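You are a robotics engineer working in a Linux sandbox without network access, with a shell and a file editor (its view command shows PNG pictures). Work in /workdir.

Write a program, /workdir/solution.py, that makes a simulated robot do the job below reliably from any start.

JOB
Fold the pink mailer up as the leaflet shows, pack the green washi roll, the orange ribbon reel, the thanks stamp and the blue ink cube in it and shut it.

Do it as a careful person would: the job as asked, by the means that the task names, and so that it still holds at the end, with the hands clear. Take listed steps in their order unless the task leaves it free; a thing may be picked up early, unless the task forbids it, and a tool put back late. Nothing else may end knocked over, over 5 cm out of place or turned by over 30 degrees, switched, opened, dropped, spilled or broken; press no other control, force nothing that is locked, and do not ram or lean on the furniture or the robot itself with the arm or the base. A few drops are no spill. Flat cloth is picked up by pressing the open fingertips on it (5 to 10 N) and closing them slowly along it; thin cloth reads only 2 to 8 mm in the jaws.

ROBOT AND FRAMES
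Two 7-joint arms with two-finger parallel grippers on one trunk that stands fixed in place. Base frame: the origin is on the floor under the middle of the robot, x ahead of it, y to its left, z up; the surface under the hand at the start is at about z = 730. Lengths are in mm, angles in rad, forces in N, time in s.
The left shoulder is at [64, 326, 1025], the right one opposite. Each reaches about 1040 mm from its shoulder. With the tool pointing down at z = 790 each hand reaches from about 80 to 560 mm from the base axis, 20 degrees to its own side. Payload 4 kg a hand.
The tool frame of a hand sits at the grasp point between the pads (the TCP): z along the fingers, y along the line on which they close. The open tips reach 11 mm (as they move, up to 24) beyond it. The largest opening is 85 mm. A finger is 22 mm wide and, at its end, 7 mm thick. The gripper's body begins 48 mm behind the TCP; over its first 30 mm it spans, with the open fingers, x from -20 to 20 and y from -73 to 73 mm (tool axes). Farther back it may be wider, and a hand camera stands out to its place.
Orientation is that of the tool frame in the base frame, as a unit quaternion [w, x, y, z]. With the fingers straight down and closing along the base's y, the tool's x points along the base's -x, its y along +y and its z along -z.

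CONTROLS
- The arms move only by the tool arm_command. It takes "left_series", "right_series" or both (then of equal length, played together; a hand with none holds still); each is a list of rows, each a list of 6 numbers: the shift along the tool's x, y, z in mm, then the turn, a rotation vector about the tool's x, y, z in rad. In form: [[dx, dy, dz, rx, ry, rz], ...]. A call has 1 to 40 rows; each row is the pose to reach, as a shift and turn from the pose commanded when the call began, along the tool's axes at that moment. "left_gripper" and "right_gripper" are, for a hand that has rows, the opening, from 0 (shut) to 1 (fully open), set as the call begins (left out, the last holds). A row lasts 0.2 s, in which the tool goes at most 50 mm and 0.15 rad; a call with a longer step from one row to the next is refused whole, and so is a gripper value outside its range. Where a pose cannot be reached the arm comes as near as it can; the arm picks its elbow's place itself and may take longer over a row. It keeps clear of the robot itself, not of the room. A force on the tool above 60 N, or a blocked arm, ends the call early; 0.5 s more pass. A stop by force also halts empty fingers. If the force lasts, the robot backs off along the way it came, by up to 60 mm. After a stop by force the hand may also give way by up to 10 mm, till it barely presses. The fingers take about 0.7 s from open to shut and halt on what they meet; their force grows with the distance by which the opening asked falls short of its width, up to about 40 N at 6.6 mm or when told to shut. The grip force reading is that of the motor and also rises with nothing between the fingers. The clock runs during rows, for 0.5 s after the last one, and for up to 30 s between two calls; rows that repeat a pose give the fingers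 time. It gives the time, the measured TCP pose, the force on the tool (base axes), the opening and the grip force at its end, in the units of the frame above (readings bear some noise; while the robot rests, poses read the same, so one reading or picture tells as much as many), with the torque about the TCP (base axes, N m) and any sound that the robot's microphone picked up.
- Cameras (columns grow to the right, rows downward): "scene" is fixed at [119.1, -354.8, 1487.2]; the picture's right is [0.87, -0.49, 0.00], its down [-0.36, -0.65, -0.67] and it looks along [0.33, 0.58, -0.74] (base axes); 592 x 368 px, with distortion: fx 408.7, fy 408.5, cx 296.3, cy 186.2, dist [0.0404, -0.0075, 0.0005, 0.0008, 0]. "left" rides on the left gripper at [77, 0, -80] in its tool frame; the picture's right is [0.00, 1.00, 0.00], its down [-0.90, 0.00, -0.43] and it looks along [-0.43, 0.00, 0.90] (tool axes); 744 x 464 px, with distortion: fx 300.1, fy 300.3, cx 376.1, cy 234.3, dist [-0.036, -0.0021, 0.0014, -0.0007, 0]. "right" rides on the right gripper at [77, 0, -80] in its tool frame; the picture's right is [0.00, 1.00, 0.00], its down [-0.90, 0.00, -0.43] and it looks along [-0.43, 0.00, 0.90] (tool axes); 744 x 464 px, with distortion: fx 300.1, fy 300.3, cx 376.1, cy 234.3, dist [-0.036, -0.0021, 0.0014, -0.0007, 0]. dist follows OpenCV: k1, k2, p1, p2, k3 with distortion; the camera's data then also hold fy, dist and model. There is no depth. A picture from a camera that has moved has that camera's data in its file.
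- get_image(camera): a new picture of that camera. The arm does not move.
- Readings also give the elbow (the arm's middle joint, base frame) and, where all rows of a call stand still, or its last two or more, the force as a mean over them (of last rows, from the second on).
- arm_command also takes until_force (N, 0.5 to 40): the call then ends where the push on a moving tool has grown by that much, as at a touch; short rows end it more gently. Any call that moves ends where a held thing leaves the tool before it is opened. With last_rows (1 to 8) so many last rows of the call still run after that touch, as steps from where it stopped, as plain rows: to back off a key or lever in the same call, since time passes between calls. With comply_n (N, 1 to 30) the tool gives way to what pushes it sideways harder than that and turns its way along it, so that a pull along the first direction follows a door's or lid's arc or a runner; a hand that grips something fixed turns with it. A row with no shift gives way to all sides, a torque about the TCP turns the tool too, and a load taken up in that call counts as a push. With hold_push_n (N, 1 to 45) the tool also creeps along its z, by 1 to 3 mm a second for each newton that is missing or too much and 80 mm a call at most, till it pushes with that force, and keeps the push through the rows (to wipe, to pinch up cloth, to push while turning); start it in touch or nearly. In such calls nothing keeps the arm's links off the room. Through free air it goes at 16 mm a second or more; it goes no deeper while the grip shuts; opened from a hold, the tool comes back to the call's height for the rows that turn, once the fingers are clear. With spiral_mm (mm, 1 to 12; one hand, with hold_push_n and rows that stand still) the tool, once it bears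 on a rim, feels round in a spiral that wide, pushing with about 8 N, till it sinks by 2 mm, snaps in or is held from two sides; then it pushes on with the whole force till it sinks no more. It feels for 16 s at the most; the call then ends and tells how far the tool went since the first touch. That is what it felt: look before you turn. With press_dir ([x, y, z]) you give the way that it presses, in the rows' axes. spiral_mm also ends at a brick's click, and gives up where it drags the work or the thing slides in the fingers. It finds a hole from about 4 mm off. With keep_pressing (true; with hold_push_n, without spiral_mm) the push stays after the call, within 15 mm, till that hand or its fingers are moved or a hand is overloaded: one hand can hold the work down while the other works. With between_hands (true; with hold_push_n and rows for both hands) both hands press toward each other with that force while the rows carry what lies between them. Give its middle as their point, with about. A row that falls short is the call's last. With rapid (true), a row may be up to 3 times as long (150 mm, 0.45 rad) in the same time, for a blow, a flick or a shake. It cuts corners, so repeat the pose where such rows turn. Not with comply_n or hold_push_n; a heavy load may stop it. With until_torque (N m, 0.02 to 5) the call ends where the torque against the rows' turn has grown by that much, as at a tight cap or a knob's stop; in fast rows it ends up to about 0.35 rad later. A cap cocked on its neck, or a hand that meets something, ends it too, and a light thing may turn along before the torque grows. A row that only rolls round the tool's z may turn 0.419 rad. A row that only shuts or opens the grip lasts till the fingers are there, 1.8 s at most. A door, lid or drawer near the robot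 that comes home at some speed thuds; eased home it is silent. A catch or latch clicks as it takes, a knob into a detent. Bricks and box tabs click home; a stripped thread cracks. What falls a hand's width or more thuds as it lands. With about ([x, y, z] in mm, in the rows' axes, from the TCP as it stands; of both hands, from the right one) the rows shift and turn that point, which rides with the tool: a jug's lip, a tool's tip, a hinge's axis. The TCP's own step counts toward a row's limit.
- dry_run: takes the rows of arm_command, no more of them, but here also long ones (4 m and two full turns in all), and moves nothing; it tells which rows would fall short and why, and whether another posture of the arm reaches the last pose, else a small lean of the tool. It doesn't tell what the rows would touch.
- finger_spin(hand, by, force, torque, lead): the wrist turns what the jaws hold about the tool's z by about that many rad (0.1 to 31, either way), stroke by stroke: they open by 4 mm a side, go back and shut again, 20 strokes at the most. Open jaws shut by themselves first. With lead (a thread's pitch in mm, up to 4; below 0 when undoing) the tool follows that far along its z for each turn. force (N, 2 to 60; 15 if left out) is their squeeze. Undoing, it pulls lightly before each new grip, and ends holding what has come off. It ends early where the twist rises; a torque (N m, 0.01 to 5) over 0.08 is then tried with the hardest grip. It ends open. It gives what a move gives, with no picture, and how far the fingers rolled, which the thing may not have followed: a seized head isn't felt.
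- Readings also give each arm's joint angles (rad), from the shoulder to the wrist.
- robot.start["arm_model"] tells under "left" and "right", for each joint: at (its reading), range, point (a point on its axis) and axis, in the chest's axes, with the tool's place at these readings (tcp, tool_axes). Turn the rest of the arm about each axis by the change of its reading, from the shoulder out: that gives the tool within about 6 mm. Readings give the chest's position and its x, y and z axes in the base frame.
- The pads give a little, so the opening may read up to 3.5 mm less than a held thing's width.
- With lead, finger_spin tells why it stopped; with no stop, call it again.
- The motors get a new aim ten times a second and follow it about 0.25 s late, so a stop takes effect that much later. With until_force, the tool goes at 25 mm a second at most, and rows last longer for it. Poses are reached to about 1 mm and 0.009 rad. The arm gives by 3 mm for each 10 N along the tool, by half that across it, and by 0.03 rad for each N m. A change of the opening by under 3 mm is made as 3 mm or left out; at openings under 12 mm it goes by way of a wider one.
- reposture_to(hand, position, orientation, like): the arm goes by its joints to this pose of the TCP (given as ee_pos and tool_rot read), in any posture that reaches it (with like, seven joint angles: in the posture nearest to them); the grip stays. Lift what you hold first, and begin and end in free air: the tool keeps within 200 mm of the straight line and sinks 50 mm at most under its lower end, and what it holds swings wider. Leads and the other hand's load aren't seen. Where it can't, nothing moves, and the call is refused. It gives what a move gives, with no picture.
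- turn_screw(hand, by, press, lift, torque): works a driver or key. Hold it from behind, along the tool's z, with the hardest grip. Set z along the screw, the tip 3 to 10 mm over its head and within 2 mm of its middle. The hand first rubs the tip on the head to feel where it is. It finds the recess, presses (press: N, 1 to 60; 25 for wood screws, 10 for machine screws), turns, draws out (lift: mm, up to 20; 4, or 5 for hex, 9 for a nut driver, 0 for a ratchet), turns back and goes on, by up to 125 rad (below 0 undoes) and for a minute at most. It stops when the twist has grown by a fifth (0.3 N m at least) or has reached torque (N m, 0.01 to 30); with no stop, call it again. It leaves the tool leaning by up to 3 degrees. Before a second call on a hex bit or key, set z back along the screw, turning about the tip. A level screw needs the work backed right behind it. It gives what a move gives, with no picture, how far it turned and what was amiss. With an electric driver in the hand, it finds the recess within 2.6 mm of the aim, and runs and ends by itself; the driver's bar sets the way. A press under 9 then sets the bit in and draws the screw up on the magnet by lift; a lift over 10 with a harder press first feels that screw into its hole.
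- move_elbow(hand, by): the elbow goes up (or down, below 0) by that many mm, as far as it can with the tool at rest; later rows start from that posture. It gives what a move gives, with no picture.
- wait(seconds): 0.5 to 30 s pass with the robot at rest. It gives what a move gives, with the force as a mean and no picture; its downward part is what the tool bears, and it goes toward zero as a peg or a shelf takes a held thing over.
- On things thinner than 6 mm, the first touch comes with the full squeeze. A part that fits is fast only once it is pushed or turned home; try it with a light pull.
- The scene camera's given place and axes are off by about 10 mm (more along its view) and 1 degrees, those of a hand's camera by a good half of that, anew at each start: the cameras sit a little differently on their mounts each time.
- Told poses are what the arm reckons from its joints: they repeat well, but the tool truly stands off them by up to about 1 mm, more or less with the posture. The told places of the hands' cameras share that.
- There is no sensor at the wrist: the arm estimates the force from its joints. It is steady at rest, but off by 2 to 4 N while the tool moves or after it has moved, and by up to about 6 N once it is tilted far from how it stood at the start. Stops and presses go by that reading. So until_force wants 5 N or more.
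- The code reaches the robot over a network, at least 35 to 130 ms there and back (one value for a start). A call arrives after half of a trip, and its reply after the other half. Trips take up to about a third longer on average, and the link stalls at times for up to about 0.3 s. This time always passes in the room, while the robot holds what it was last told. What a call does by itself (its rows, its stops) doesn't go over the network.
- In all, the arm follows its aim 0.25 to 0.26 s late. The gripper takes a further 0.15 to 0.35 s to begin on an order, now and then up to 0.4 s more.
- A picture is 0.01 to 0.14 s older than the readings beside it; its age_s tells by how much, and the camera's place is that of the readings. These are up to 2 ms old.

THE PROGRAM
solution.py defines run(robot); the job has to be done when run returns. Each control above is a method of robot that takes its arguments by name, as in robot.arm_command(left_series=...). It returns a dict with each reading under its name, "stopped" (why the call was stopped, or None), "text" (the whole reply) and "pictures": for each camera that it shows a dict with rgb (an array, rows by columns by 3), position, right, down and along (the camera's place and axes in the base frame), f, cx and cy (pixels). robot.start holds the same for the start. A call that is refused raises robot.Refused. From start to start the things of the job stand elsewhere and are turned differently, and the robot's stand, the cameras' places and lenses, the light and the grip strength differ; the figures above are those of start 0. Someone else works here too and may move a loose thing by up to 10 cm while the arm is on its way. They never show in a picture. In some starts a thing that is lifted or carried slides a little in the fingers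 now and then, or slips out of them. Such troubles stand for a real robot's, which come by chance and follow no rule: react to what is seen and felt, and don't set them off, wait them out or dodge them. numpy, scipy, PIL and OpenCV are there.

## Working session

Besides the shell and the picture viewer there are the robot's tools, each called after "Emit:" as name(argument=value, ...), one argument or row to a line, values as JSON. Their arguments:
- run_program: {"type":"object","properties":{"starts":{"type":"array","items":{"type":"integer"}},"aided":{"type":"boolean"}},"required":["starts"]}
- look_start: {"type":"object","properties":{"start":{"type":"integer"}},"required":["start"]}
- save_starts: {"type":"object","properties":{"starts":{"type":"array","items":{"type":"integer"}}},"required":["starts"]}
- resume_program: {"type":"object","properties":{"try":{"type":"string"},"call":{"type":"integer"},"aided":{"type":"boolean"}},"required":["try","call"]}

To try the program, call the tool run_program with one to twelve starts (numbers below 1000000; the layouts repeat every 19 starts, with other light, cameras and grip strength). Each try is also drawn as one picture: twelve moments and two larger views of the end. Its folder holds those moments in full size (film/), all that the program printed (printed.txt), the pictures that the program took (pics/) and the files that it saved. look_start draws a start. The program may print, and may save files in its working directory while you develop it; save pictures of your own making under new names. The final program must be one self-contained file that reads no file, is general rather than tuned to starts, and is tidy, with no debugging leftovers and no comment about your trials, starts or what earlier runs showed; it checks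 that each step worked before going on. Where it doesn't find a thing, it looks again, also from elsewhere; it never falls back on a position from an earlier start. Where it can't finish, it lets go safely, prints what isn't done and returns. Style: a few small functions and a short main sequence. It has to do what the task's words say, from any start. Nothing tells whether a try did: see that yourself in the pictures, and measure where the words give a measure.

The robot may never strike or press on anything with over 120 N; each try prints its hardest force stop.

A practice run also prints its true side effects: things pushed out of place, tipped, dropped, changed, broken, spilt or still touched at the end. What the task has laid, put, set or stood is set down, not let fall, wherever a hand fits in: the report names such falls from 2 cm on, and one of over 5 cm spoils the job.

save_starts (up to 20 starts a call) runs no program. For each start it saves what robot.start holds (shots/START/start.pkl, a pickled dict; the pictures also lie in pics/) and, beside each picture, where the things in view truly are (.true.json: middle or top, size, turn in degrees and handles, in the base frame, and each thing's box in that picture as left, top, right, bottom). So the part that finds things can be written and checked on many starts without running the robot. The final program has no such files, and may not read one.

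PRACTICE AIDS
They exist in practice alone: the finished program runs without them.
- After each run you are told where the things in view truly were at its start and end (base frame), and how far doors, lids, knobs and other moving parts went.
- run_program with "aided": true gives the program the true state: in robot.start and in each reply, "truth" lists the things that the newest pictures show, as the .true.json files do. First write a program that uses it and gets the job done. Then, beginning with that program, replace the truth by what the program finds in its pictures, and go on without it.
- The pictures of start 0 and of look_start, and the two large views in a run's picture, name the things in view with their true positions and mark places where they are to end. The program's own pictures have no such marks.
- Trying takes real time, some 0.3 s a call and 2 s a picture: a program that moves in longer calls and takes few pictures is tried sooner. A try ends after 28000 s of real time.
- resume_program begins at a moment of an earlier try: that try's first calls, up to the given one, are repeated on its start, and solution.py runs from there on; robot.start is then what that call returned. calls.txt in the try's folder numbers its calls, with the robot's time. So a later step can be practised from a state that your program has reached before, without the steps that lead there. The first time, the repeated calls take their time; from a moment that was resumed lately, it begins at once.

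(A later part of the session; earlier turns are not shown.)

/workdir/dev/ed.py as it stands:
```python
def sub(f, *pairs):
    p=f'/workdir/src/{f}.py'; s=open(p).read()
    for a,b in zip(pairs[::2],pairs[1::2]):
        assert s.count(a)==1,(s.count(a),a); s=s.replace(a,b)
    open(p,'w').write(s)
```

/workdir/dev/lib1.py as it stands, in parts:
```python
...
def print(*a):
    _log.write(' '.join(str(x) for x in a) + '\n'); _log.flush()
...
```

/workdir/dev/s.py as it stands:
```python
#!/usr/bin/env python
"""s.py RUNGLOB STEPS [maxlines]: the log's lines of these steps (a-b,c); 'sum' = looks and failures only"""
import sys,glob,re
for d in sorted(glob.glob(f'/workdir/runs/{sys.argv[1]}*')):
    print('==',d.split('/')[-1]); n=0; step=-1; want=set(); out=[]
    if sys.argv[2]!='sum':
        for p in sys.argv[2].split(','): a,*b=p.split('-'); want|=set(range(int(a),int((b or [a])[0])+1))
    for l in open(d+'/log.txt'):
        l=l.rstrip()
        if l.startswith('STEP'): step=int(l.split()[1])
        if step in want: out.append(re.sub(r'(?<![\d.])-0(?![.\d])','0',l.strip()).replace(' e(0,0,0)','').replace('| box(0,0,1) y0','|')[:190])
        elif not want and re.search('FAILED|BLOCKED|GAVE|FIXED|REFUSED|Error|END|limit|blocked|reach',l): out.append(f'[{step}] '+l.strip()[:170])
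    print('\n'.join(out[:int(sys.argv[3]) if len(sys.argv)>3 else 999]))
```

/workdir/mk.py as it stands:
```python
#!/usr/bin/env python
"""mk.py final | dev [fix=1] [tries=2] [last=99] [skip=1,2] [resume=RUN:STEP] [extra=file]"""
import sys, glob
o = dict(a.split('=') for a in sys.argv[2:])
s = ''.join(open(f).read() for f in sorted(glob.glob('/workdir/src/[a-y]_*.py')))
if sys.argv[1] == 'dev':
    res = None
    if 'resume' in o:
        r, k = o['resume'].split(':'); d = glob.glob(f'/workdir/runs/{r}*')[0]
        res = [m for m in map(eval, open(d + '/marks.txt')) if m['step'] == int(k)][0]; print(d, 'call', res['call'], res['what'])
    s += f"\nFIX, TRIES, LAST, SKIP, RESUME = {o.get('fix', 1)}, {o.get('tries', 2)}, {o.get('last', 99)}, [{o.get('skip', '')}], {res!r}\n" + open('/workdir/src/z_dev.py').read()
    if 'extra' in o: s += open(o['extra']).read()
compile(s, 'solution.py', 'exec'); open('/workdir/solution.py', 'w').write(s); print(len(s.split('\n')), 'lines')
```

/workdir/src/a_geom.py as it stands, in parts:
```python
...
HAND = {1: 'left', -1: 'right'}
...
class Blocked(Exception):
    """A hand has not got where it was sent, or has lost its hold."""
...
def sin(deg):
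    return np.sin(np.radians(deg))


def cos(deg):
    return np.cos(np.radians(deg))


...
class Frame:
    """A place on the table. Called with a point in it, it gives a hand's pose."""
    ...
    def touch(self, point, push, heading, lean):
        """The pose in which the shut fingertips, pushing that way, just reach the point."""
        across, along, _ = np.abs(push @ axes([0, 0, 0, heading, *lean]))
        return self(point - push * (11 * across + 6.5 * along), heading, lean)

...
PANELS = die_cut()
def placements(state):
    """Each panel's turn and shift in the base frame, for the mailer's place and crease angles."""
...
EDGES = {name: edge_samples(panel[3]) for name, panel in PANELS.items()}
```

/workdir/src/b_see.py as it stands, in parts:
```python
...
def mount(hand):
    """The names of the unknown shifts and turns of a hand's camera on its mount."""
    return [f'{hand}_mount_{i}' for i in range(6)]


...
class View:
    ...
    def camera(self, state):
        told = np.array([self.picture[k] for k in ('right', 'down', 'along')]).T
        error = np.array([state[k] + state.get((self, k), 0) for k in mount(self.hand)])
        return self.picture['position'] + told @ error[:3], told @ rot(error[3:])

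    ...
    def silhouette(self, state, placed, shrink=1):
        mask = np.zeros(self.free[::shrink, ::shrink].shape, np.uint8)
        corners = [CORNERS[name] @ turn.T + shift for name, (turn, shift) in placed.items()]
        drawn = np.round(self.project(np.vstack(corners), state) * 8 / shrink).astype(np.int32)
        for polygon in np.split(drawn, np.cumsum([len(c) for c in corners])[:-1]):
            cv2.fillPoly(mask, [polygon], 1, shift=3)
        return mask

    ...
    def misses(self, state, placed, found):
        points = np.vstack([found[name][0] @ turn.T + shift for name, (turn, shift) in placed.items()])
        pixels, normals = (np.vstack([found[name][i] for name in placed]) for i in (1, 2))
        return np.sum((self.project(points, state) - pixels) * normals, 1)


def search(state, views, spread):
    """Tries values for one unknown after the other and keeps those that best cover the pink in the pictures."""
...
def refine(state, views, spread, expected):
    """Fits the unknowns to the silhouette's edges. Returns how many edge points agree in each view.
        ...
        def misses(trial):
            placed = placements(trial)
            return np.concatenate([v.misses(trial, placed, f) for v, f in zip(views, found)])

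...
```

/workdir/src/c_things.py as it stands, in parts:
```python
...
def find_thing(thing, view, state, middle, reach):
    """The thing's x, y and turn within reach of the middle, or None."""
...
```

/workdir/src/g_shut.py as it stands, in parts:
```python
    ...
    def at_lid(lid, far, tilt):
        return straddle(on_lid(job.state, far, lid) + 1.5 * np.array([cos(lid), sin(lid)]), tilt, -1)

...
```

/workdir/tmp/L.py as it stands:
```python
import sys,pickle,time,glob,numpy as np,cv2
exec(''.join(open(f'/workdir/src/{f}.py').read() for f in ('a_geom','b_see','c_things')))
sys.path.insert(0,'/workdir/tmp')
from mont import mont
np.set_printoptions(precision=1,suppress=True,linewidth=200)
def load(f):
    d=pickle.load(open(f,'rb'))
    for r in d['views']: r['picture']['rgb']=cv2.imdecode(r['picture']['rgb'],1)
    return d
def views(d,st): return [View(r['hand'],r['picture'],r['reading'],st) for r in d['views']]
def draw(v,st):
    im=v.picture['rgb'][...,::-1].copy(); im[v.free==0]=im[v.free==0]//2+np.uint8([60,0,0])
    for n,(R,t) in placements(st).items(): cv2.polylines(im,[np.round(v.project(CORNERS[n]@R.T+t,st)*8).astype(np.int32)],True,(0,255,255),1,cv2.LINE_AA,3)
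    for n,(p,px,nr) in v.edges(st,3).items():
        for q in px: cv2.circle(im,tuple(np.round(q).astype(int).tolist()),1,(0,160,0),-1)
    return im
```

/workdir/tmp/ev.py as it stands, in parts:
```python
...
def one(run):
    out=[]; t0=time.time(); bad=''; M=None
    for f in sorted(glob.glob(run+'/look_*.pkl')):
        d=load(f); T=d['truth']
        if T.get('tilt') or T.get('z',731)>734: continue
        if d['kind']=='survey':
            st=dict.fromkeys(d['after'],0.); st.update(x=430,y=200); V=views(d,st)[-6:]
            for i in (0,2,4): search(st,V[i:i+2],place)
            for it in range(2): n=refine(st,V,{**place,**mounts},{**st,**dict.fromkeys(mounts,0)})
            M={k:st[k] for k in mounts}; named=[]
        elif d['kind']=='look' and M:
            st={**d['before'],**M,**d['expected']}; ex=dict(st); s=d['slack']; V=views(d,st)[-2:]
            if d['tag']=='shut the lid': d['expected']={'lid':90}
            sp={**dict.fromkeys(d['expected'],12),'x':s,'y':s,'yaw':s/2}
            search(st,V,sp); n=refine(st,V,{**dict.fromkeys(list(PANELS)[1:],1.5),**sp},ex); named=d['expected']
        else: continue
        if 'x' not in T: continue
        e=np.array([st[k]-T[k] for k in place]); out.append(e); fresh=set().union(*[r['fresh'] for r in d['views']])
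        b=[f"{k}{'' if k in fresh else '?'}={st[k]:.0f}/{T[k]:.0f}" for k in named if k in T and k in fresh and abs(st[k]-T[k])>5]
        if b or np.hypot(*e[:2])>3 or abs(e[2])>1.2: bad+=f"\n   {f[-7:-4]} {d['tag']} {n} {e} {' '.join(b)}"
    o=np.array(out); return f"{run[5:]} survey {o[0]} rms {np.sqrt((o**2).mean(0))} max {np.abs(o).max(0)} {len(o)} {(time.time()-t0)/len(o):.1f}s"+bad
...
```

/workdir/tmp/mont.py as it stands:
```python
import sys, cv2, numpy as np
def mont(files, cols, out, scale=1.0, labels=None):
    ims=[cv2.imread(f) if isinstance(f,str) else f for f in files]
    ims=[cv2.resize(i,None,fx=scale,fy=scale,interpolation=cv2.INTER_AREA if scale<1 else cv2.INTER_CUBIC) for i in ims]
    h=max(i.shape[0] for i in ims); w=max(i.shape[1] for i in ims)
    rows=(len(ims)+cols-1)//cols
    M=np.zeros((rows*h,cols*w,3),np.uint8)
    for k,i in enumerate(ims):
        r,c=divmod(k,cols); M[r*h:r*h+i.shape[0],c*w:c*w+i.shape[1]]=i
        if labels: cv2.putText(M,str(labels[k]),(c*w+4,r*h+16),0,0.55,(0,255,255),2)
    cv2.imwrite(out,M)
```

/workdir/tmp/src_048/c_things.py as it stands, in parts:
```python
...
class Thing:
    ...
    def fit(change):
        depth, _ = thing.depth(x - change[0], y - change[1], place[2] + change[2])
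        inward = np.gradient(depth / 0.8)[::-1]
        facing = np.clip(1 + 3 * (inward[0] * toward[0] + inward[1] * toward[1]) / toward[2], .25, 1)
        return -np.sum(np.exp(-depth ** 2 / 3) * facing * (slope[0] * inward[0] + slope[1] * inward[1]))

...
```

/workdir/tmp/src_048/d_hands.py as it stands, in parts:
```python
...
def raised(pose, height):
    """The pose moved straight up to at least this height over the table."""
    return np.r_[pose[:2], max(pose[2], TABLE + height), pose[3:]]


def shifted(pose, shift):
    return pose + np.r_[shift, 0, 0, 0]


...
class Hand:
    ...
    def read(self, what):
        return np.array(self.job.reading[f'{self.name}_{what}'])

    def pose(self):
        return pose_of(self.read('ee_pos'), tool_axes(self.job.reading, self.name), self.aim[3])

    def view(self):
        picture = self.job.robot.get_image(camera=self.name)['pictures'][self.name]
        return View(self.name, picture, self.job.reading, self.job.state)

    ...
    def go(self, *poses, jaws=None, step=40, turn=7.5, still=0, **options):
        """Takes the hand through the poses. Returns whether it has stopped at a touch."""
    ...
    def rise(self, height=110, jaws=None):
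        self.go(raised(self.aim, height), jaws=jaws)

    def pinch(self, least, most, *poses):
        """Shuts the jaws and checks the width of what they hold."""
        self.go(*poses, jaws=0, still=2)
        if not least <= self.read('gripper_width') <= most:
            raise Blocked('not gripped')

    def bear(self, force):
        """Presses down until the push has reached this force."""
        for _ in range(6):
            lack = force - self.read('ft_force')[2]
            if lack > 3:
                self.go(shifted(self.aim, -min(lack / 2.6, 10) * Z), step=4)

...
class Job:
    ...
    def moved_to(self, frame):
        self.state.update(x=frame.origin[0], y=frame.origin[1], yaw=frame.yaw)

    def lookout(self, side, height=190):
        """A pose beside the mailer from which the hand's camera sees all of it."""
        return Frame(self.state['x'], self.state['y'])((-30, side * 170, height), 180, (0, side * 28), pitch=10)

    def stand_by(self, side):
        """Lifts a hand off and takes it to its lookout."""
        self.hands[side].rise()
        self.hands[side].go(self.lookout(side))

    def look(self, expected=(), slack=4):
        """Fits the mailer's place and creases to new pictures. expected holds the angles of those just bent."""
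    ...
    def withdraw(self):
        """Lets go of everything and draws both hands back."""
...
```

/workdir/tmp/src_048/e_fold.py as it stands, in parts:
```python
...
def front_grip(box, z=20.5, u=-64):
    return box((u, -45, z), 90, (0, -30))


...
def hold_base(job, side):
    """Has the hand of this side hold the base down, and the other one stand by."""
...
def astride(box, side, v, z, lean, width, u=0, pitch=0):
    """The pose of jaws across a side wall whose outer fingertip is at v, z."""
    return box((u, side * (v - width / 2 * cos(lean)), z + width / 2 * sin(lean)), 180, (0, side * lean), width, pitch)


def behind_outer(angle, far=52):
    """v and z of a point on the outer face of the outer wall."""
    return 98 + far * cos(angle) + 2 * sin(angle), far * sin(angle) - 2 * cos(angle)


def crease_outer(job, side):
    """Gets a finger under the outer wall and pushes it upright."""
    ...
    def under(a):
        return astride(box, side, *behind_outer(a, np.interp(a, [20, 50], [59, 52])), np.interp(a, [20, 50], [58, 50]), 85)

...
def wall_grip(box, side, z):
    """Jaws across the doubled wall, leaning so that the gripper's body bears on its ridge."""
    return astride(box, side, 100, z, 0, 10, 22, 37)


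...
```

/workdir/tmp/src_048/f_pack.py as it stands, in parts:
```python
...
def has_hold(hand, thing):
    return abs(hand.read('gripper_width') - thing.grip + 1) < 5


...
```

View /workdir/tmp/v1.png

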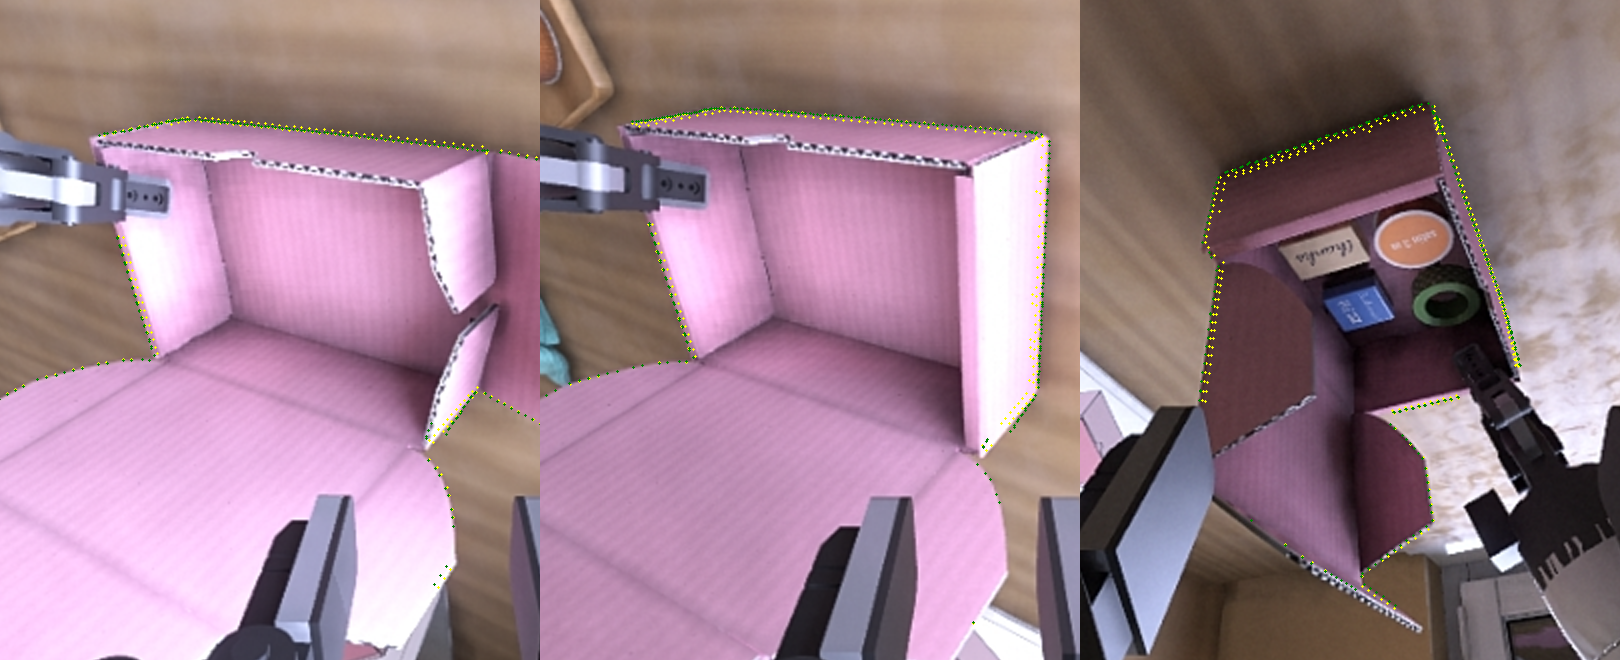

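```bash
cd /workdir && python - <<'E'
import sys; sys.path.insert(0,'dev')
from ed import sub
sub('b_see',"""        inside = cv2.morphologyEx(self.silhouette(state, placed), cv2.MORPH_CLOSE, np.ones((5, 5), np.uint8))
""","""        faces = {name: 1.5 * Z * np.sign((self.camera(state)[0] - shift) @ turn[:, 2]) for name, (turn, shift) in placed.items()}
        inside = self.silhouette(state, {name: (turn, shift + turn @ faces[name]) for name, (turn, shift) in placed.items()})
        inside = cv2.morphologyEx(inside, cv2.MORPH_CLOSE, np.ones((5, 5), np.uint8))
""","""            face = 1.5 * Z * np.sign((self.camera(state)[0] - shift) @ turn[:, 2])
            points, normals = EDGES[name][0] + face, EDGES[name][1]
""","""            points, normals = EDGES[name][0] + faces[name], EDGES[name][1]
""","(offsets >= 3) & (offsets <= 6)","(offsets >= 1.5) & (offsets <= 6)")
E
time OMP_NUM_THREADS=1 OPENBLAS_NUM_THREADS=1 python tmp/ev.py 047_start9,048
```

```text
047_start9 survey [-0.1  1.  -0. ] rms [0.5 1.1 0.4] max [1.6 1.9 0.8] 20 1.3s
   100 lift the left wall [149, 34] [-0.1  0.8  0.8] left_outer=25/20
048_start0 survey [-0.1  0.1  0.1] rms [0.8 0.7 0.2] max [1.5 1.3 0.4] 17 1.1s
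048_start14 survey [ 0.2 -0.1 -0.2] rms [1.  1.6 0.3] max [2.7 4.6 0.8] 28 1.1s
   103 fold a right ear [31, 138] [-0.   1.6 -0.3] right_back_ear=87/68
   134 lift the left wall [139, 34] [-0.  -0.9 -0.1] left_outer=25/20
   230 lock the left wall [200, 45] [1.8 4.6 0.3] 
   253 bring the box near [173, 46] [ 1.4  3.5 -0. ] 
   338 fold the left wing [167, 44] [ 1.2  3.1 -0.5] left_wing=101/94
048_start4 survey [ 0.8 -0.1  0.5] rms [2.  1.8 0.4] max [3.5 3.6 0.8] 25 1.2s
   076 fold a left ear [153, 76] [3.4 0.8 0.8] 
   080 fold a left ear [149, 55] [3.2 2.1 0.4] 
   084 fold a left ear [148, 55] [2.9 1.5 0.4] 
   093 bend the left wall [146, 41] [3.2 2.9 0.5] 
   100 lift the left wall [154, 32] [3.5 2.3 0.5] 
   165 lock the left wall [214, 48] [2.2 2.4 0.2] 
   188 bring the box near [165, 46] [ 2.9  1.8 -0.2] 
   272 fold the left wing [167, 48] [ 2.3  2.1 -0.1] 
   312 shut the lid [167, 141] [1.4 3.6 0.2] lid=85/90
048_start7 survey [0.5 0.8 0. ] rms [0.6 1.2 0.2] max [1.4 2.4 0.5] 25 1.3s
   309 shut the lid [186, 162] [ 0.2 -0.2 -0.3] lid=125/89
real	1m22.062s
user	2m12.351s
sys	0m4.447s
```

```bash
cd /workdir && python - <<'E'
import sys; sys.path.insert(0,'dev')
from ed import sub
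sub('b_see',"""    state.update({n: fit[n] for n in spread})
    return [int(np.sum(np.abs(v.misses(fit, placements(fit), f)) < 1.2)) for v, f in zip(views, found)]
""","""    state.update({n: fit[n] for n in spread})
    agreeing = [int(np.sum(np.abs(v.misses(fit, placements(fit), f)) < 1.2)) for v, f in zip(views, found)]
    if len(views) == 2 and min(agreeing) > 100:
        state.update({k: state[k] + fit[v, k] for v, k in play})
    return agreeing
""","""    Each view is also given a little play of its own, since the arms know their poses only so well.
""","""    Each view is also given a little play of its own, since the arms know their poses only so well.
    Where both cameras see the mailer well, that play corrects their mounts.
""")
E
sed -i "s/; named=d\['expected'\]/; named=d['expected']; M={k:st[k] for k in mounts}/" tmp/ev.py; time OMP_NUM_THREADS=1 OPENBLAS_NUM_THREADS=1 python tmp/ev.py 048_start4,048_start14,048_start7
```

```text
048_start4 survey [ 0.8 -0.1  0.5] rms [2.1 1.8 0.4] max [5.1 3.2 1.2] 25 1.2s
   076 fold a left ear [153, 77] [4.3 0.7 1.2] 
   080 fold a left ear [149, 54] [5.1 2.6 0.7] 
   084 fold a left ear [150, 55] [4.1 1.8 0.6] 
   093 bend the left wall [146, 39] [3.4 3.  0.6] 
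   100 lift the left wall [154, 32] [3.8 2.3 0.6] 
   123 lift the right wall [18, 154] [-0.7  3.2  0.3] 
   312 shut the lid [170, 139] [0.2 3.  0.1] lid=84/90
048_start14 survey [ 0.2 -0.1 -0.2] rms [1.  1.4 0.3] max [2.7 3.8 0.8] 28 1.3s
   103 fold a right ear [31, 138] [-0.   1.6 -0.3] right_back_ear=87/68
   134 lift the left wall [139, 34] [-0.  -0.9 -0.1] left_outer=25/20
   191 lift the right wall [7, 126] [ 1.   0.8 -0.4] right_outer=27/20
   230 lock the left wall [198, 45] [1.7 3.5 0.3] 
   253 bring the box near [173, 42] [1.4 3.8 0. ] 
   338 fold the left wing [169, 46] [ 0.9  3.1 -0.5] left_wing=101/94
   378 shut the lid [160, 131] [-0.5  0.7 -0.2] lid=111/89
048_start7 survey [0.5 0.8 0. ] rms [0.6 1.2 0.2] max [1.4 2.3 0.5] 25 1.1s
   100 lift the left wall [151, 37] [-0.6  0.2  0.2] left_outer=25/20
   309 shut the lid [176, 162] [ 0.2 -0.4 -0.2] lid=117/89
real	0m59.194s
user	1m31.067s
sys	0m2.881s
```

```bash
cd /workdir && cat > tmp/v7.py <<'E'
exec(open('/workdir/tmp/L.py').read())
np.set_printoptions(precision=2)
place={'x':30,'y':30,'yaw':10}; mounts = dict(zip(mount('left') + mount('right'), [5, 5, 5, .6, .6, .6] * 2))
for run in ('048_start4','048_start14'):
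  rows=[];M=None
  for f in sorted(glob.glob(f'runs/{run}/look_*.pkl')):
    d=load(f); T=d['truth']
    if d['kind']=='survey':
        st=dict(d['after']); st.update({k:T[k] for k in place}); V=views(d,st)[-6:]
        for it in range(2): refine(st,V,{**place,**mounts},{**st,**dict.fromkeys(mounts,0)})
        M={k:st[k] for k in mounts}; print(run,'survey',np.array(list(M.values())))
        for v in V[::2]:
            s2=dict(st); n=refine(s2,[v],place,dict(s2)); print('  view',v.picture['position'],n,np.array([s2[k]-T[k] for k in place]))
    elif d['kind']=='look' and M:
        st={**d['after'],**M}; st.update({k:T[k] for k in T if k in place or any(k in r['fresh'] for r in d['views'])}); v=views(d,st)[-2]
        s2=dict(st); n=refine(s2,[v],{**dict.fromkeys(list(PANELS)[1:],1.5),**place},dict(s2))
        if n[0]>90:
            s3=dict(st); refine(s3,[v],{**dict.fromkeys(list(PANELS)[1:],1.5),**{k:mounts[k] for k in mount('left')}},{**s3})
            print(' ',f[-7:-4],v.picture['position'].round(),n,np.array([s2[k]-T[k] for k in place]).round(1),np.array([s3[k] for k in mount('left')]))
E
python tmp/v7.py
```

```text
048_start4 survey [-1.38  1.22 -7.46 -0.11 -0.12 -0.67 -0.89 -0.42  3.85  0.31  0.23  0.44]
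  view [ 306.6  411.8 1058.9] [261] [1.69 0.5  0.49]
  view [644.2 374.3 996.4] [229] [1.24 0.01 0.5 ]
  view [556.6 339.5 920.8] [125] [ 1.16 -0.78  0.53]
  045 [580. 585. 988.] [258] [ 2.6  1.  -0. ] [-2.07  3.3  -5.6  -0.12 -0.07 -0.66]
  053 [293. 521. 999.] [225] [1.7 1.8 0.4] [-1.84  1.68 -6.77  0.54 -0.22 -0.65]
  061 [325. 356. 815.] [94] [1.4 2.8 0.4] [-3.32  0.44 -7.83  0.26 -0.27 -0.47]
  076 [291. 521. 999.] [154] [2.6 1.8 0.4] [-1.13 -0.67 -6.94  0.17 -0.21 -0.53]
  080 [291. 521. 998.] [147] [3.2 2.4 0.3] [-2.27 -0.29 -7.44  0.28 -0.16 -0.57]
  084 [291. 522. 998.] [148] [3.  1.3 0.3] [-0.78 -0.55 -7.4   0.25 -0.18 -0.6 ]
  093 [293. 522. 999.] [146] [2.3 3.  0.2] [-2.56 -0.81 -6.62  0.16 -0.13 -0.59]
  100 [294. 523. 999.] [134] [2.9 1.3 0.5] [-1.73 -0.57 -7.48  0.06 -0.07 -0.29]
  158 [292. 523. 998.] [215] [2.9 1.3 0.1] [-2.22 -0.13 -8.14  0.27 -0.02 -0.66]
  165 [368. 502. 998.] [216] [2.9 1.4 0.3] [-1.42 -0.76 -7.72  0.18 -0.13 -0.48]
  188 [342. 412. 998.] [172] [ 3.7  2.9 -0.3] [-3.15 -3.99 -7.93 -0.03 -0.01 -0.86]
  192 [342. 413. 998.] [167] [ 3.5  3.8 -0.2] [-3.49 -4.43 -7.35 -0.07 -0.05 -0.82]
  272 [340. 416. 997.] [165] [ 3.   3.1 -0.3] [-2.5  -4.18 -7.23 -0.1  -0.09 -0.86]
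  312 [338. 415. 998.] [130] [4.2 3.7 0.5] [-3.46 -1.13 -6.79  0.28 -0.12 -0.29]
048_start14 survey [ 1.08  0.92 -1.37  0.39 -0.45 -0.24 -5.53  2.33  0.69  0.16 -0.23  0.18]
  view [ 231.5  478.2 1058.6] [221] [ 0.85  0.14 -0.13]
  view [548.8 415.6 997.1] [224] [ 0.43 -0.14 -0.06]
  view [473.6 339.5 921.3] [111] [ 0.75 -0.59 -0.26]
  079 [547. 585. 989.] [234] [ 1.1 -0.  -0.4] [-2.02  1.87 -0.03  0.51 -0.07 -0.26]
  087 [291. 519. 997.] [225] [-0.2  0.4 -0.2] [ 1.76 -0.05 -0.54  0.48 -0.4  -0.45]
  110 [ 290.  520. 1000.] [155] [-0.5  0.  -0.1] [ 1.43  0.5  -0.64  0.42 -0.33 -0.36]
  114 [291. 520. 999.] [155] [-0.9  0.3 -0.1] [ 0.91  1.81 -0.56  0.59 -0.32 -0.43]
  118 [292. 520. 999.] [156] [-0.1 -0.9 -0.2] [ 1.55  0.89 -1.65  0.46 -0.26 -0.4 ]
  127 [291. 523. 999.] [153] [ 0.4 -0.7 -0.2] [ 1.75  0.01 -1.7   0.41 -0.3  -0.39]
  134 [292. 521. 997.] [136] [ 0.9 -2.3  0.1] [-0.47  4.28 -5.21  0.71  0.31 -0.04]
  177 [292. 524. 998.] [157] [-1.  -0.6 -0. ] [-0.09  3.31 -1.55  0.71  0.06 -0.22]
  223 [291. 526. 999.] [203] [ 0.4 -1.2  0. ] [ 2.22  0.82 -1.79  0.51 -0.28 -0.19]
  230 [368. 501. 998.] [224] [-0.4  0.9  0.1] [ 1.87 -0.38  0.19  0.48 -0.51 -0.16]
  253 [340. 412. 998.] [173] [-0.2  1.5 -0.1] [ 1.32 -2.23  0.17  0.3  -0.55 -0.31]
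  257 [340. 412. 998.] [186] [ 0.2  1.  -0.1] [ 1.86 -2.28 -0.05  0.22 -0.58 -0.28]
  338 [342. 411. 999.] [169] [-0.1  1.6 -0.7] [ 1.01 -3.56 -0.17  0.11 -0.39 -0.68]
  378 [342. 415. 998.] [146] [ 0.8  0.  -0.2] [ 1.44 -0.98 -1.37  0.27 -0.42 -0.39]
```

```bash
cd /workdir && python - <<'E'
import sys; sys.path.insert(0,'dev')
from ed import sub
sub('b_see',"""    agreeing = [int(np.sum(np.abs(v.misses(fit, placements(fit), f)) < 1.2)) for v, f in zip(views, found)]
    if len(views) == 2 and min(agreeing) > 100:
        state.update({k: state[k] + fit[v, k] for v, k in play})
    return agreeing
""","""    return [int(np.sum(np.abs(v.misses(fit, placements(fit), f)) < 1.2)) for v, f in zip(views, found)]
""","""    Where both cameras see the mailer well, that play corrects their mounts.
""","","(.7, .7, .7, .25, .25, .25)","PLAY")
E
export OMP_NUM_THREADS=1 OPENBLAS_NUM_THREADS=1; for p in "PLAY=(1.5,1.5,2,.25,.25,.25)" "PLAY=(.4,.4,.4,.12,.12,.12)"; do echo $p; python tmp/ev.py 048_start4,048_start14,048_start7,047_start9 "$p" | grep survey; done
```

```text
PLAY=(1.5,1.5,2,.25,.25,.25)
048_start4 survey [ 0.6 -0.2  0.6] rms [2.1 1.7 0.5] max [3.9 3.3 0.9] 25 1.2s
048_start14 survey [ 0.2  0.  -0.1] rms [1.  1.2 0.3] max [3.2 2.7 0.7] 28 1.3s
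048_start7 survey [0.6 0.8 0.1] rms [0.5 1.  0.2] max [1.2 2.1 0.5] 25 1.1s
047_start9 survey [0.  0.9 0. ] rms [0.6 1.1 0.5] max [1.5 2.  0.9] 20 1.6s
PLAY=(.4,.4,.4,.12,.12,.12)
048_start4 survey [ 0.6 -0.1  0.4] rms [2.3 1.9 0.4] max [5.1 3.8 1.4] 25 1.4s
048_start14 survey [ 0.2 -0.3 -0.1] rms [1.  1.8 0.3] max [2.3 5.1 0.7] 28 1.0s
048_start7 survey [0.5 0.6 0. ] rms [0.5 1.1 0.2] max [1.1 2.2 0.4] 25 1.1s
047_start9 survey [0.2 1.1 0. ] rms [0.6 1.1 0.5] max [1.6 2.  0.9] 20 1.4s
```

```bash
cd /workdir && python - <<'E'
import sys; sys.path.insert(0,'dev')
from ed import sub
sub('b_see',"PLAY","(1.5, 1.5, 2, .25, .25, .25)")
sub('d_hands','''    def bear(self, force):
        """Presses down until the push has reached this force."""
        for _ in range(6):
            lack = force - self.read('ft_force')[2]
            if lack > 3:
                self.go(shifted(self.aim, -min(lack / 2.6, 10) * Z), step=4)
''','''    def bear(self, force, aside):
        """Presses down until the push has reached this force, and keeps up a light pull to one side."""
        for _ in range(6):
            felt = self.read('ft_force')
            if felt[2] < force - 3:
                self.go(shifted(self.aim, np.clip((felt @ aside + 5) / 2.5, -3, 4) * aside - min((force - felt[2]) / 2.6, 8) * Z), step=4)
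''',
"self.robot, self.reading, self.clicks = robot, robot.start, 0","self.robot, self.reading, self.clicks, self.attempt = robot, robot.start, 0, 0",
'''    def stand_by(self, side):
        """Lifts a hand off and takes it to its lookout."""
        self.hands[side].rise()
        self.hands[side].go(self.lookout(side))
''','''    def stand_by(self, side, height=190):
        """Lifts a hand off and takes it to its lookout."""
        self.hands[side].rise()
        self.hands[side].go(self.lookout(side, height))
''',
"""        return refine(self.state, views, {**dict.fromkeys(list(PANELS)[1:], 1.5), **spread}, expected_state)
""","""        if sum(refine(self.state, views, {**dict.fromkeys(list(PANELS)[1:], 1.5), **spread}, expected_state)) < 70:
            self.state.update(expected_state)
            raise Blocked('the mailer is not seen')
""",
"""                self.stand_by(side)

""","""                self.stand_by(side, 210 + 20 * self.attempt)

""",
"""        for _ in range(4):
            try:
                if step(self, *details):
                    return True
            except (Blocked, self.robot.Refused):
                self.withdraw()
                self.look(slack=10)
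""","""        for self.attempt in range(4):
            try:
                if step(self, *details):
                    return True
            except (Blocked, self.robot.Refused):
                self.withdraw()
                with suppress(Blocked):
                    self.look(slack=10)
""")
sub('e_fold',"""    views, place = [], {'x': 30, 'y': 30, 'yaw': 10}
""","""    job.moved_to(Frame(430, (200, 80, 300, 150)[job.attempt]))
    views, place = [], {'x': 30, 'y': 30, 'yaw': 10}
""",
"""        search(job.state, views[-2:], place)
""","""        search(job.state, views[-2:], place)
        if not (250 < job.state['x'] < 620 and -50 < job.state['y'] < 420):
            return False
""",
'''def lift_edge(hand, box, crease, out, width, heading, aside, push, arcs):
    """Presses the fingertips against a flat panel's edge and carries it up by friction.

    out leads from the crease to that edge. Each arc is its first and last angle and that of the push.
    """
    def tips(far, high):
        return box.touch(crease + far * out + (high + 11 * sin(aside)) * Z, -out, heading, -8 * out[:2] - (0, aside))

    hand.go(tips(width + 8, 110), jaws=0)
    hand.go(*[tips(width + far, high) for far, high in ((8, 30), (8, 15), (8, 3), (8, -.7), (0, -.7), (-4, -.7), (-8, -.7), (-8, -4))])
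    hand.go(still=5, hold_push_n=push, press_dir=box.turn @ -out)
    start = tips(width, -4)
    for first, last, slant in arcs:
        arc = [tips(width * cos(a), width * sin(a)) for a in range(first, last + 1, 3)]
        hand.aim, start = start, arc[-1]
        hand.go(*arc, hold_push_n=push, press_dir=box.turn @ (-out * cos(slant) - Z * sin(slant)))
''','''def lift_edge(hand, box, crease, out, width, now, heading, aside, push, arcs):
    """Presses the fingertips against a flat panel's edge and carries it up by friction, as long as they keep to it.

    out leads from the crease to that edge. Each arc is its first and last angle and that of the push.
    """
    def tips(a, far=0, high=0):
        point = crease + (width * cos(a) + far) * out + (width * sin(a) + high + 11 * sin(aside)) * Z
        return box.touch(point, -out, heading, -8 * out[:2] - (0, aside))

    now = max(now - 5, 0)
    hand.go(raised(tips(now, 9), 110), jaws=0)
    hand.go(*[tips(now, *way) for way in ((9, 30), (9, 15), (9, 3), (9, -1.5), (5, -1.5), (0, -1.5), (-4, -1.5), (-8, -1.5), (-8, -4))])
    hand.go(still=5, hold_push_n=push, press_dir=box.turn @ -out)
    start = tips(now, 0, -4)
    for first, last, slant in arcs:
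        if last > now and np.linalg.norm(hand.pose()[:3] - start[:3]) < 12 + first / 4:
            arc = [tips(a) for a in range(first, last + 1, 3) if a >= now]
            hand.aim, start = start, arc[-1]
            hand.go(*arc, hold_push_n=push, press_dir=box.turn @ (-out * cos(slant) - Z * sin(slant)))
''',
"-X, 62.5, 90, 15, 17,","-X, 62.5, job.state['front'], 90, 15, 17,",
"side * Y, 65, 180, 0, 12,","side * Y, 65, job.state[name], 180, 0, 12,",
"""    hand.go(shifted(hand.aim, 25 * Z), box((0, side * 225, 85), 180), job.lookout(side))
""","""    hand.go(shifted(hand.aim, 25 * Z), box((0, side * 235, 85), 180), job.lookout(side))
""",
"""    job.look({name: 72})
    return job.state[name] > 45


def lift_outer""","""    job.look({name: 72})
    return 50 < job.state[name] < 100


def lift_outer""",
"""    right.go(front_grip(Frame(*place.origin[:2], box.yaw)), front_grip(place), step=20, turn=4)
    job.moved_to(place)
""","""    right.go(front_grip(Frame(*place.origin[:2], box.yaw)), front_grip(place), step=20, turn=4)
    job.moved_to(place)
    right.pinch(1.5, 6)
""",
"""    hand.go(*[astride(box, side, v, z, lean, 85) for v, z, lean in ((235, 100, 35), (225, 45, 50), (190, 15, 58))], jaws=85)
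    hand.go(under(15), step=15)
    hand.go(*[under(a) for a in (20, *range(26, 99, 8), 80, 60, 48)], astride(box, side, *behind_outer(48, 130), 50, 85))
    hand.go(astride(box, side, *behind_outer(48, 115), 50, 44), jaws=44, still=2)
    job.state[HAND[side] + '_outer'] = 45
""","""    if job.state[name] < 35:
        hand.go(*[astride(box, side, v, z, lean, 85) for v, z, lean in ((235, 100, 35), (225, 45, 50), (190, 15, 58))], jaws=85)
        hand.go(under(15), step=15)
        hand.go(*[under(a) for a in (20, *range(26, 99, 8), 80, 60, 48)])
    hand.go(astride(box, side, *behind_outer(48, 130), 50, 85))
    hand.go(astride(box, side, *behind_outer(48, 115), 50, 44), jaws=44, still=2)
    job.state[name] = 45
""",
'''    """Gets a finger under the outer wall and pushes it upright."""
    box, hand = job.box, job.hands[side]
''','''    """Gets a finger under the outer wall and pushes it upright."""
    box, hand, name = job.box, job.hands[side], HAND[side] + '_outer'
''',
"""    job.clicks = 0
    for jaws in (9, 12, 0):
        if job.clicks < 2:
            hand.go(wall_grip(box, side, 24), jaws=jaws, still=2)
            hand.go(wall_grip(box, side, 10), step=5)
            hand.bear(36)
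        for force in (44, 50):
            if job.clicks < 2:
                hand.bear(force)
    hand.go(wall_grip(box, side, 19), step=8)
    hand.go(jaws=22, still=1)
    hand.go(*[astride(box, side, 99.5, z, 0, 10, u, pitch) for z, u, pitch in ((30, 8, 25), (85, -5, 10))], job.lookout(side))
    if job.clicks >= 2:
        job.state.update({name + '_outer': 90, name + '_top': 86, name + '_inner': 94, name + '_front_ear': 90, name + '_back_ear': 90,
                          'front': 90, 'back': 89})
    return job.clicks >= 2
""","""    job.clicks, outward = 0, box.turn @ (side * Y)
    hand.go(wall_grip(box, side, 24), jaws=9, still=2)
    hand.go(shifted(wall_grip(box, side, 10), 2 * outward), step=5)
    for jaws, force in ((9, 36), (9, 44), (0, 50), (13, 44), (0, 50), (9, 50)):
        if job.clicks < 2:
            hand.go(jaws=jaws, still=2)
            hand.bear(force, outward)
    hand.go(wall_grip(box, side, 19), step=8)
    hand.go(jaws=22 if job.clicks else 70, still=2)
    hand.go(*[astride(box, side, 99.5, z, 0, 10, u, pitch) for z, u, pitch in ((30, 8, 25), (85, -5, 10))], job.lookout(side))
    if job.clicks:
        job.state.update({name + '_outer': 90, name + '_top': 86, name + '_inner': 94, name + '_front_ear': 90, name + '_back_ear': 90,
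                          'front': 90, 'back': 89})
    else:
        job.state.update({name + '_outer': 48, name + '_top': 15, name + '_inner': 80})
    return job.clicks > 0
""",
"""    hold_base(job, 1)
    crease_outer(job, -1)
""","""    if job.state['right_top'] > 80:
        return True
    hold_base(job, 1)
    crease_outer(job, -1)
""",
"""    job.look({'left_front_ear': 82, 'left_back_ear': 82})
""","""    job.look({'left_front_ear': 80, 'left_back_ear': 76})
""")
sub('g_shut',"""    right.go(at_lid(93, 103, -10), step=10)
""","""    right.go(at_lid(93, 103, -10), step=10)
    pressed = right.pose()[2] < at_lid(86, 103, -10)[2]
""","return job.state['lid'] > 78","return pressed and job.state['lid'] > 72")
sub('f_pack',"""    hand.go(raised(pose, 36))
    if hand.go(pose, step=5, until_force=6) and hand.aim[2] > pose[2] + 4:
        hand.rise()
        return False
    hand.go(jaws=thing.grip - 8, still=3)
    hand.taken_from = hand.aim
    return True
""","""    if not hand.go(raised(pose, 45), pose, step=5, until_force=8) or hand.aim[2] < pose[2] + 4:
        hand.go(jaws=thing.grip - 8, still=3)
        if has_hold(hand, thing):
            hand.taken_from = hand.aim
            return True
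        hand.go(jaws=thing.opening, still=2)
    hand.rise()
    return False
""",
"""def set_down(hand, pose):
    \"\"\"Lowers what the hand holds until it stands, and lets go. Returns how far above the pose that was.\"\"\"""","""def set_down(hand, pose):
    \"\"\"Lowers what the hand holds until it stands, and lets go. Returns whether that was at the pose.\"\"\"""",
"high, hand.taken_from = hand.aim[2] - pose[2], None","level, hand.taken_from = -5 < hand.aim[2] - pose[2] < 4, None",
"    return high\n","    return level\n",
"""    high = set_down(hand, box((thing.slot[0], thing.slot[1] - thing.offset, 9), 180, width=thing.grip, pitch=thing.pitch))
    hand.go(box((-60, -30, 130), 180, pitch=0), jaws=85)
    place = find_thing(thing, hand.view(), job.state, (box.origin + box.turn @ (*thing.slot, 0))[:2], 15)
    hand.go(gate)
    return high < 10
""","""    level = set_down(hand, box((thing.slot[0], thing.slot[1] - thing.offset, 9), 180, width=thing.grip, pitch=thing.pitch))
    hand.go(box((-60, -30, 130), 180), jaws=85)
    slot = (box.origin + box.turn @ (*thing.slot, 0))[:2]
    place = find_thing(thing, hand.view(), job.state, slot, 25)
    hand.go(gate)
    return level if place is None else np.linalg.norm(place[:2] - slot) < 10
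""")
E
./mk.py dev fix=0 resume=048_start0:13 last=14; for r in 0 4 7 14; do grep FIND runs/048_start$r/log.txt | cut -d' ' -f3- | tr '\n' ';' | sed 's/  */ /g; s/\[[^]]*\]//g'; echo; done
```

```text
/workdir/runs/048_start0 call 123 lock the right wall
1166 lines

blue ink cube  err -3,2,-0;blue ink cube  err 0,1,0;blue ink cube  err -2,-1,3;thanks stamp  err -1,2,1;thanks stamp  err 1,-3,-0;thanks stamp  err -0,1,1;green washi roll  err -1,1,0;green washi roll  err 1,0,-0;green washi roll  err -0,-1,0;orange ribbon reel  err -3,1,0;orange ribbon reel  err -1,0,0;orange ribbon reel  err -0,0,0;
blue ink cube  err -0,-1,0;blue ink cube  err 1,1,-0;blue ink cube  err -2,-1,1;thanks stamp  err -1,-0,0;thanks stamp  err -0,-0,-0;thanks stamp  err -1,0,-1;green washi roll  err -1,-1,-0;green washi roll  err 0,-0,-0;green washi roll  err -0,0,-0;orange ribbon reel  err -1,-2,0;orange ribbon reel  err -0,-0,-0;orange ribbon reel  err -1,0,0;
blue ink cube  err -0,0,0;blue ink cube  err 1,3,1;blue ink cube  err -1,1,2;thanks stamp  err -1,2,-0;thanks stamp  err -0,4,1;thanks stamp  err -0,3,0;green washi roll  err -1,0,-0;green washi roll  err 1,2,-0;green washi roll  err -0,1,-0;orange ribbon reel  err -2,-1,0;orange ribbon reel  err 1,2,0;orange ribbon reel  err -0,2,0;
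```

Emit:
resume_program(
  try="048_start0",
  call=123,
  aided=true,
)

```text
start 0: the program ran to its end; ended at 370 s after 77 calls; force stops 0; side effects: none; picture: runs/051_start0/film.png
truly, at the start (base frame, mm): pink mailer middle [412.0, 252.0, 731.0], turned -63.0 degrees; green washi roll middle [314.0, -5.0, 743.0], turned 75.0 degrees; pink mailer inside top [416.0, 254.0, 733.0], turned -63.0 degrees; orange ribbon reel middle [387.0, -114.0, 743.0], turned -125.0 degrees; thanks stamp middle [291.0, -88.0, 743.0], turned -99.0 degrees; blue ink cube middle [410.0, -31.0, 743.0], turned -111.0 degrees; pink mailer back wall middle [497.0, 296.0, 731.0], turned to -0.0 degrees (shut 90.0, open 0.0); teal t-shirt middle [588.0, -250.0, 763.0], its own corners (two of the hem, then the upper outer ends) [[509.0, -197.0, 732.0], [684.0, -177.0, 735.0], [655.0, -245.0, 731.0], [566.0, -253.0, 731.0]], the middle of its top edge [652.0, -267.0, 732.0], 18% lying open; pink mailer right back ear middle [553.0, 185.0, 731.0], turned to 0.0 degrees (shut 90.0, open 0.0); pink mailer lid middle [581.0, 338.0, 731.0], turned to -0.0 degrees (shut 90.0, open 0.0); pink mailer right outer wall middle [472.0, 136.0, 731.0], turned to 0.0 degrees (shut 90.0, open 0.0); pink mailer left back ear middle [439.0, 405.0, 731.0], turned to 0.0 degrees (shut 90.0, open 0.0); pink mailer left outer wall middle [353.0, 367.0, 731.0], turned to 0.0 degrees (shut 90.0, open 0.0); pink mailer front wall middle [328.0, 208.0, 731.0], turned to 0.0 degrees (shut 90.0, open 0.0); pink mailer right lid wing middle [632.0, 241.0, 731.0], turned to 0.0 degrees (shut 90.0, open 0.0); pink mailer right wall top middle [488.0, 105.0, 731.0], turned to 0.0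 degrees (shut 90.0, open 0.0)
truly, at the end (base frame, mm): pink mailer middle [358.0, 273.0, 731.0], turned -73.0 degrees; green washi roll middle [314.0, -5.0, 743.0], turned 75.0 degrees; pink mailer inside top [361.0, 274.0, 733.0], turned -73.0 degrees; orange ribbon reel middle [387.0, -114.0, 743.0], turned -125.0 degrees; thanks stamp middle [291.0, -88.0, 743.0], turned -99.0 degrees; blue ink cube middle [410.0, -31.0, 743.0], turned -111.0 degrees; pink mailer right lid wing middle [449.0, 186.0, 858.0], turned to -0.4 degrees (shut 90.0, open 0.0); pink mailer left lid wing middle [380.0, 396.0, 858.0], turned to 8.1 degrees (shut 90.0, open 0.0); pink mailer tuck flap middle [410.0, 289.0, 947.0], turned to 0.9 degrees (shut 90.0, open 0.0); pink mailer right wall top middle [386.0, 182.0, 795.0], turned to 79.6 degrees (shut 90.0, open 0.0); pink mailer lid middle [416.0, 291.0, 857.0], turned to 5.4 degrees (shut 90.0, open 0.0); pink mailer left inner wall middle [305.0, 441.0, 776.0], turned to 59.9 degrees (shut 90.0, open 0.0); pink mailer right front ear middle [352.0, 172.0, 762.0], turned to 89.6 degrees (shut 90.0, open 0.0); pink mailer right inner wall middle [385.0, 186.0, 765.0], turned to 99.6 degrees (shut 90.0, open 0.0); pink mailer right outer wall middle [387.0, 179.0, 763.0], turned to 89.6 degrees (shut 90.0, open 0.0); pink mailer right back ear middle [420.0, 193.0, 762.0], turned to 89.6 degrees (shut 90.0, open 0.0)
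truly, parts that move: pink mailer back wall turns from 90 (shut) to 0 (open) degrees: -0 at the start, -0.1 to 88.6 on the way, 88.6 at the end; pink mailer right back ear turns from 90 (shut) to 0 (open) degrees: 0 at the start, -1.2 to 136.5 on the way, 89.6 at the end; pink mailer lid turns from 90 (shut) to 0 (open) degrees: -0 at the start, -0 to 14.5 on the way, 5.4 at the end; pink mailer right outer wall turns from 90 (shut) to 0 (open) degrees: 0 at the start, -0.1 to 90.5 on the way, 89.6 at the end; pink mailer left back ear turns from 90 (shut) to 0 (open) degrees: 0 at the start, -1.2 to 136.4 on the way, 72.1 at the end; pink mailer left outer wall turns from 90 (shut) to 0 (open) degrees: 0 at the start, 0 to 25.2 on the way, 12.2 at the end; pink mailer front wall turns from 90 (shut) to 0 (open) degrees: 0 at the start, 0 to 131.7 on the way, 89.5 at the end; pink mailer right lid wing turns from 90 (shut) to 0 (open) degrees: 0 at the start, -1.9 to 0.7 on the way, -0.4 at the end
13 lock the right wall: 3 tries
GAVE UP lock the right wall
```

```bash
cd /workdir; dev/s.py 051 13 | cut -c1-190 | sed -n '15,62p'
```

```text
136 t265 l(0,97,48;-89) e(0,0,2) F(-1,1,5) w44 | box(0,0,2) y0 LFe=85 LBe=83 RFe=88 RBe=87
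137 t266 l(0,94,45;-89) e(0,1,3) F(0,1,6) w32 | box(0,0,2) y0 LFe=88 LBe=86
138 t270 r(25,-80,29;181) e(1,-2,3) F(-3,-4,10) w45 | RFe=90 RBe=90 Ro=90 Rt=11 Ri=129
139 t272 r(22,-84,27;181) e(-1,0,0) F(-1,3,2) w32 | Ri=140  !! stopped in row 2 (right hand): the held thing left the tool; cmd=meas
140 t273 r(23,-85,27;181) e(0,-1,1) F(-2,0,2) w32 | box(0,1,1) y0
141 t274 r(22,-89,26;180) F(-3,2,2) w24 | box(0,-2,1) y0 LFe=84 LBe=82 Rt=24 Ri=135
142 t276 r(23,-93,27;181) e(1,0,0) F(-2,3,0) w16 | box(0,-2,2) y0 Rt=40 Ri=129
143 t278 r(22,-97,27;181) e(0,-2,0) F(-2,1,1) w9 | box(0,-1,1) y0 Lo=18 Rt=56 Ri=123
144 t280 r(22,-96,23;180) e(0,-1,-1) F(-1,0,0) w12 | box(0,-1,1) y0 Rt=52
145 t281 r(22,-96,18;180) e(0,1,8) F(-2,2,0) w10 | box(1,-1,1) y0 Rt=58 Ri=121  !! stopped in row 3 (right hand): the held thing left the tool; cmd=meas
146 t282 r(22,-96,18;180) e(0,1,8) F(-4,0,11) w10 | box(1,-1,1) y0
147 t284 r(22,-96,18;180) e(0,1,8) F(-4,0,11) w10 | box(1,-1,1) y0
148 t285 r(22,-96,17;180) e(0,3,15) F(-6,0,22) w10 | box(1,-1,1) y0
149 t286 r(23,-96,17;180) e(1,6,20) F(-8,-1,29) w10 | box(0,-1,1) y0 Rt=64 Ri=115
150 t287 r(23,-96,16;180) e(1,8,22) F(-7,1,32) w10 | box(0,-1,2) y1 Rt=69 Ri=109
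151 t288 r(22,-96,16;180) e(0,9,24) F(-5,5,32) w11 | box(0,-1,2) y1
152 t288 r(22,-96,16;180) e(0,9,25) F(-6,4,34) w11 | box(0,-1,2) y1
153 t290 r(22,-96,16;180) e(0,9,25) F(-6,3,34) w11 | box(0,-1,2) y1
154 t291 r(22,-96,16;180) e(0,10,29) F(-8,1,40) w11 | box(0,-1,2) y1
155 t291 r(22,-96,16;180) e(0,11,30) F(-8,2,43) w11 | box(0,-1,2) y1
156 t293 r(23,-96,16;181) e(1,11,30) F(-9,2,42) w10 | box(0,-1,2) y1 Rt=74 Ri=106
157 t294 r(23,-96,15;181) e(1,12,32) F(-3,6,48) w10 | box(0,-1,1) y1 Rt=80 Ri=100
158 t297 r(23,-97,15;181) e(1,12,33) F(-1,3,3) w13 | box(1,-1,1) y0  !! heard: click, click
BLOCKED out of reach
159 t299 l(1,95,52;-89) e(0,1,3) F(0,1,4) w48 | box(1,-1,1) y1 LFe=81 LBe=77
160 t300 l(-1,99,98;-89) e(0,-1,-4) F(0,-1,-1) w46 | box(0,-1,1) y1 LBe=75
161 t301 r(22,-97,15;181) F(-1,3,4) w28 | box(0,-1,1) y1 B=88
162 t303 r(-8,-109,22;181) e(-1,-11,-34) F(1,1,0) w28 | box(-16,-13,1) y-4 Lw=-2
163 t304 r(-9,-108,76;181) e(-3,-11,-34) F(0,1,-2) w28 | box(-16,-13,1) y-4
164 t305 l(-1,99,110;-89) F(-1,0,-1) w46 | box(-16,-13,1) y-4
165 t313 l(-27,170,210;183) F(-1,-1,-2) w46 | box(-16,-13,1) y-4 F=90 lid=2
166 t314 r(-9,-109,110;181) e(0,-1,0) F(1,3,0) w28 | box(-16,-13,1) y-4
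167 t316 r(-34,-169,210;178) e(-1,1,0) F(-1,2,-1) w28 | box(-16,-13,1) y-4
LOOK 169 n=None at(397.1,302.0,-3.0)  err(-0.9,4.0,-0.0) F-10 B-25 LFe-10 RFe-20 RBe-22 Ro-44 Rt-80 Ri-43
STEP 13 lock the right wall try 2 t=316 real=185
170 t318 r(-4,-161,210;178) F(-2,3,-1) w28 | box(1,-4,1) y0
171 t319 r(-20,-171,191;178) e(1,0,1) F(1,2,-1) w28 | box(1,-4,1) y0
172 t320 l(5,14,130;177) F(0,0,0) | box(1,-4,1) y0
173 t322 l(6,14,10;177) e(1,0,0) F(1,1,-1) | box(1,-4,1) y0
174 t324 l(5,14,5;177) e(0,0,-5) F(-3,-4,25) | box(1,-4,1) y0
LOOK 176 n=None at(399.3,318.4,-3.2)  err(1.3,20.4,-0.2) F-9 B-13 LFe-10 RFe-20 RBe-22 Ro-39 Rt-80 Ri-43
177 t326 r(0,-149,120;177) e(0,-1,1) F(-2,2,0) w28 | box(0,-20,1) y0 LFe=79
178 t328 r(0,-160,100;177) F(-1,2,-1) w44 | box(0,-20,1) y0
179 t329 l(4,-2,123;177) e(-2,-1,-2) F(-1,-1,0) | box(0,-20,1) y0
180 t337 l(1,110,116;-93) e(1,0,0) F(0,1,-1) | box(-41,-44,2) y4 t1 Lw=-6 Rw=-2
181 t339 l(1,110,66;-93) e(0,-1,0) F(-1,-1,0) w85 | box(-66,-50,1) y14 Lw=2
182 t340 l(1,107,47;-93) e(0,-1,-1) F(0,0,-1) w85 | box(-65,-52,1) y14
183 t343 r(23,-103,64;172) e(3,-5,-3) F(1,-6,-1) w45 | box(-56,-41,6) y23 t2 lid=7 Lw=6
```

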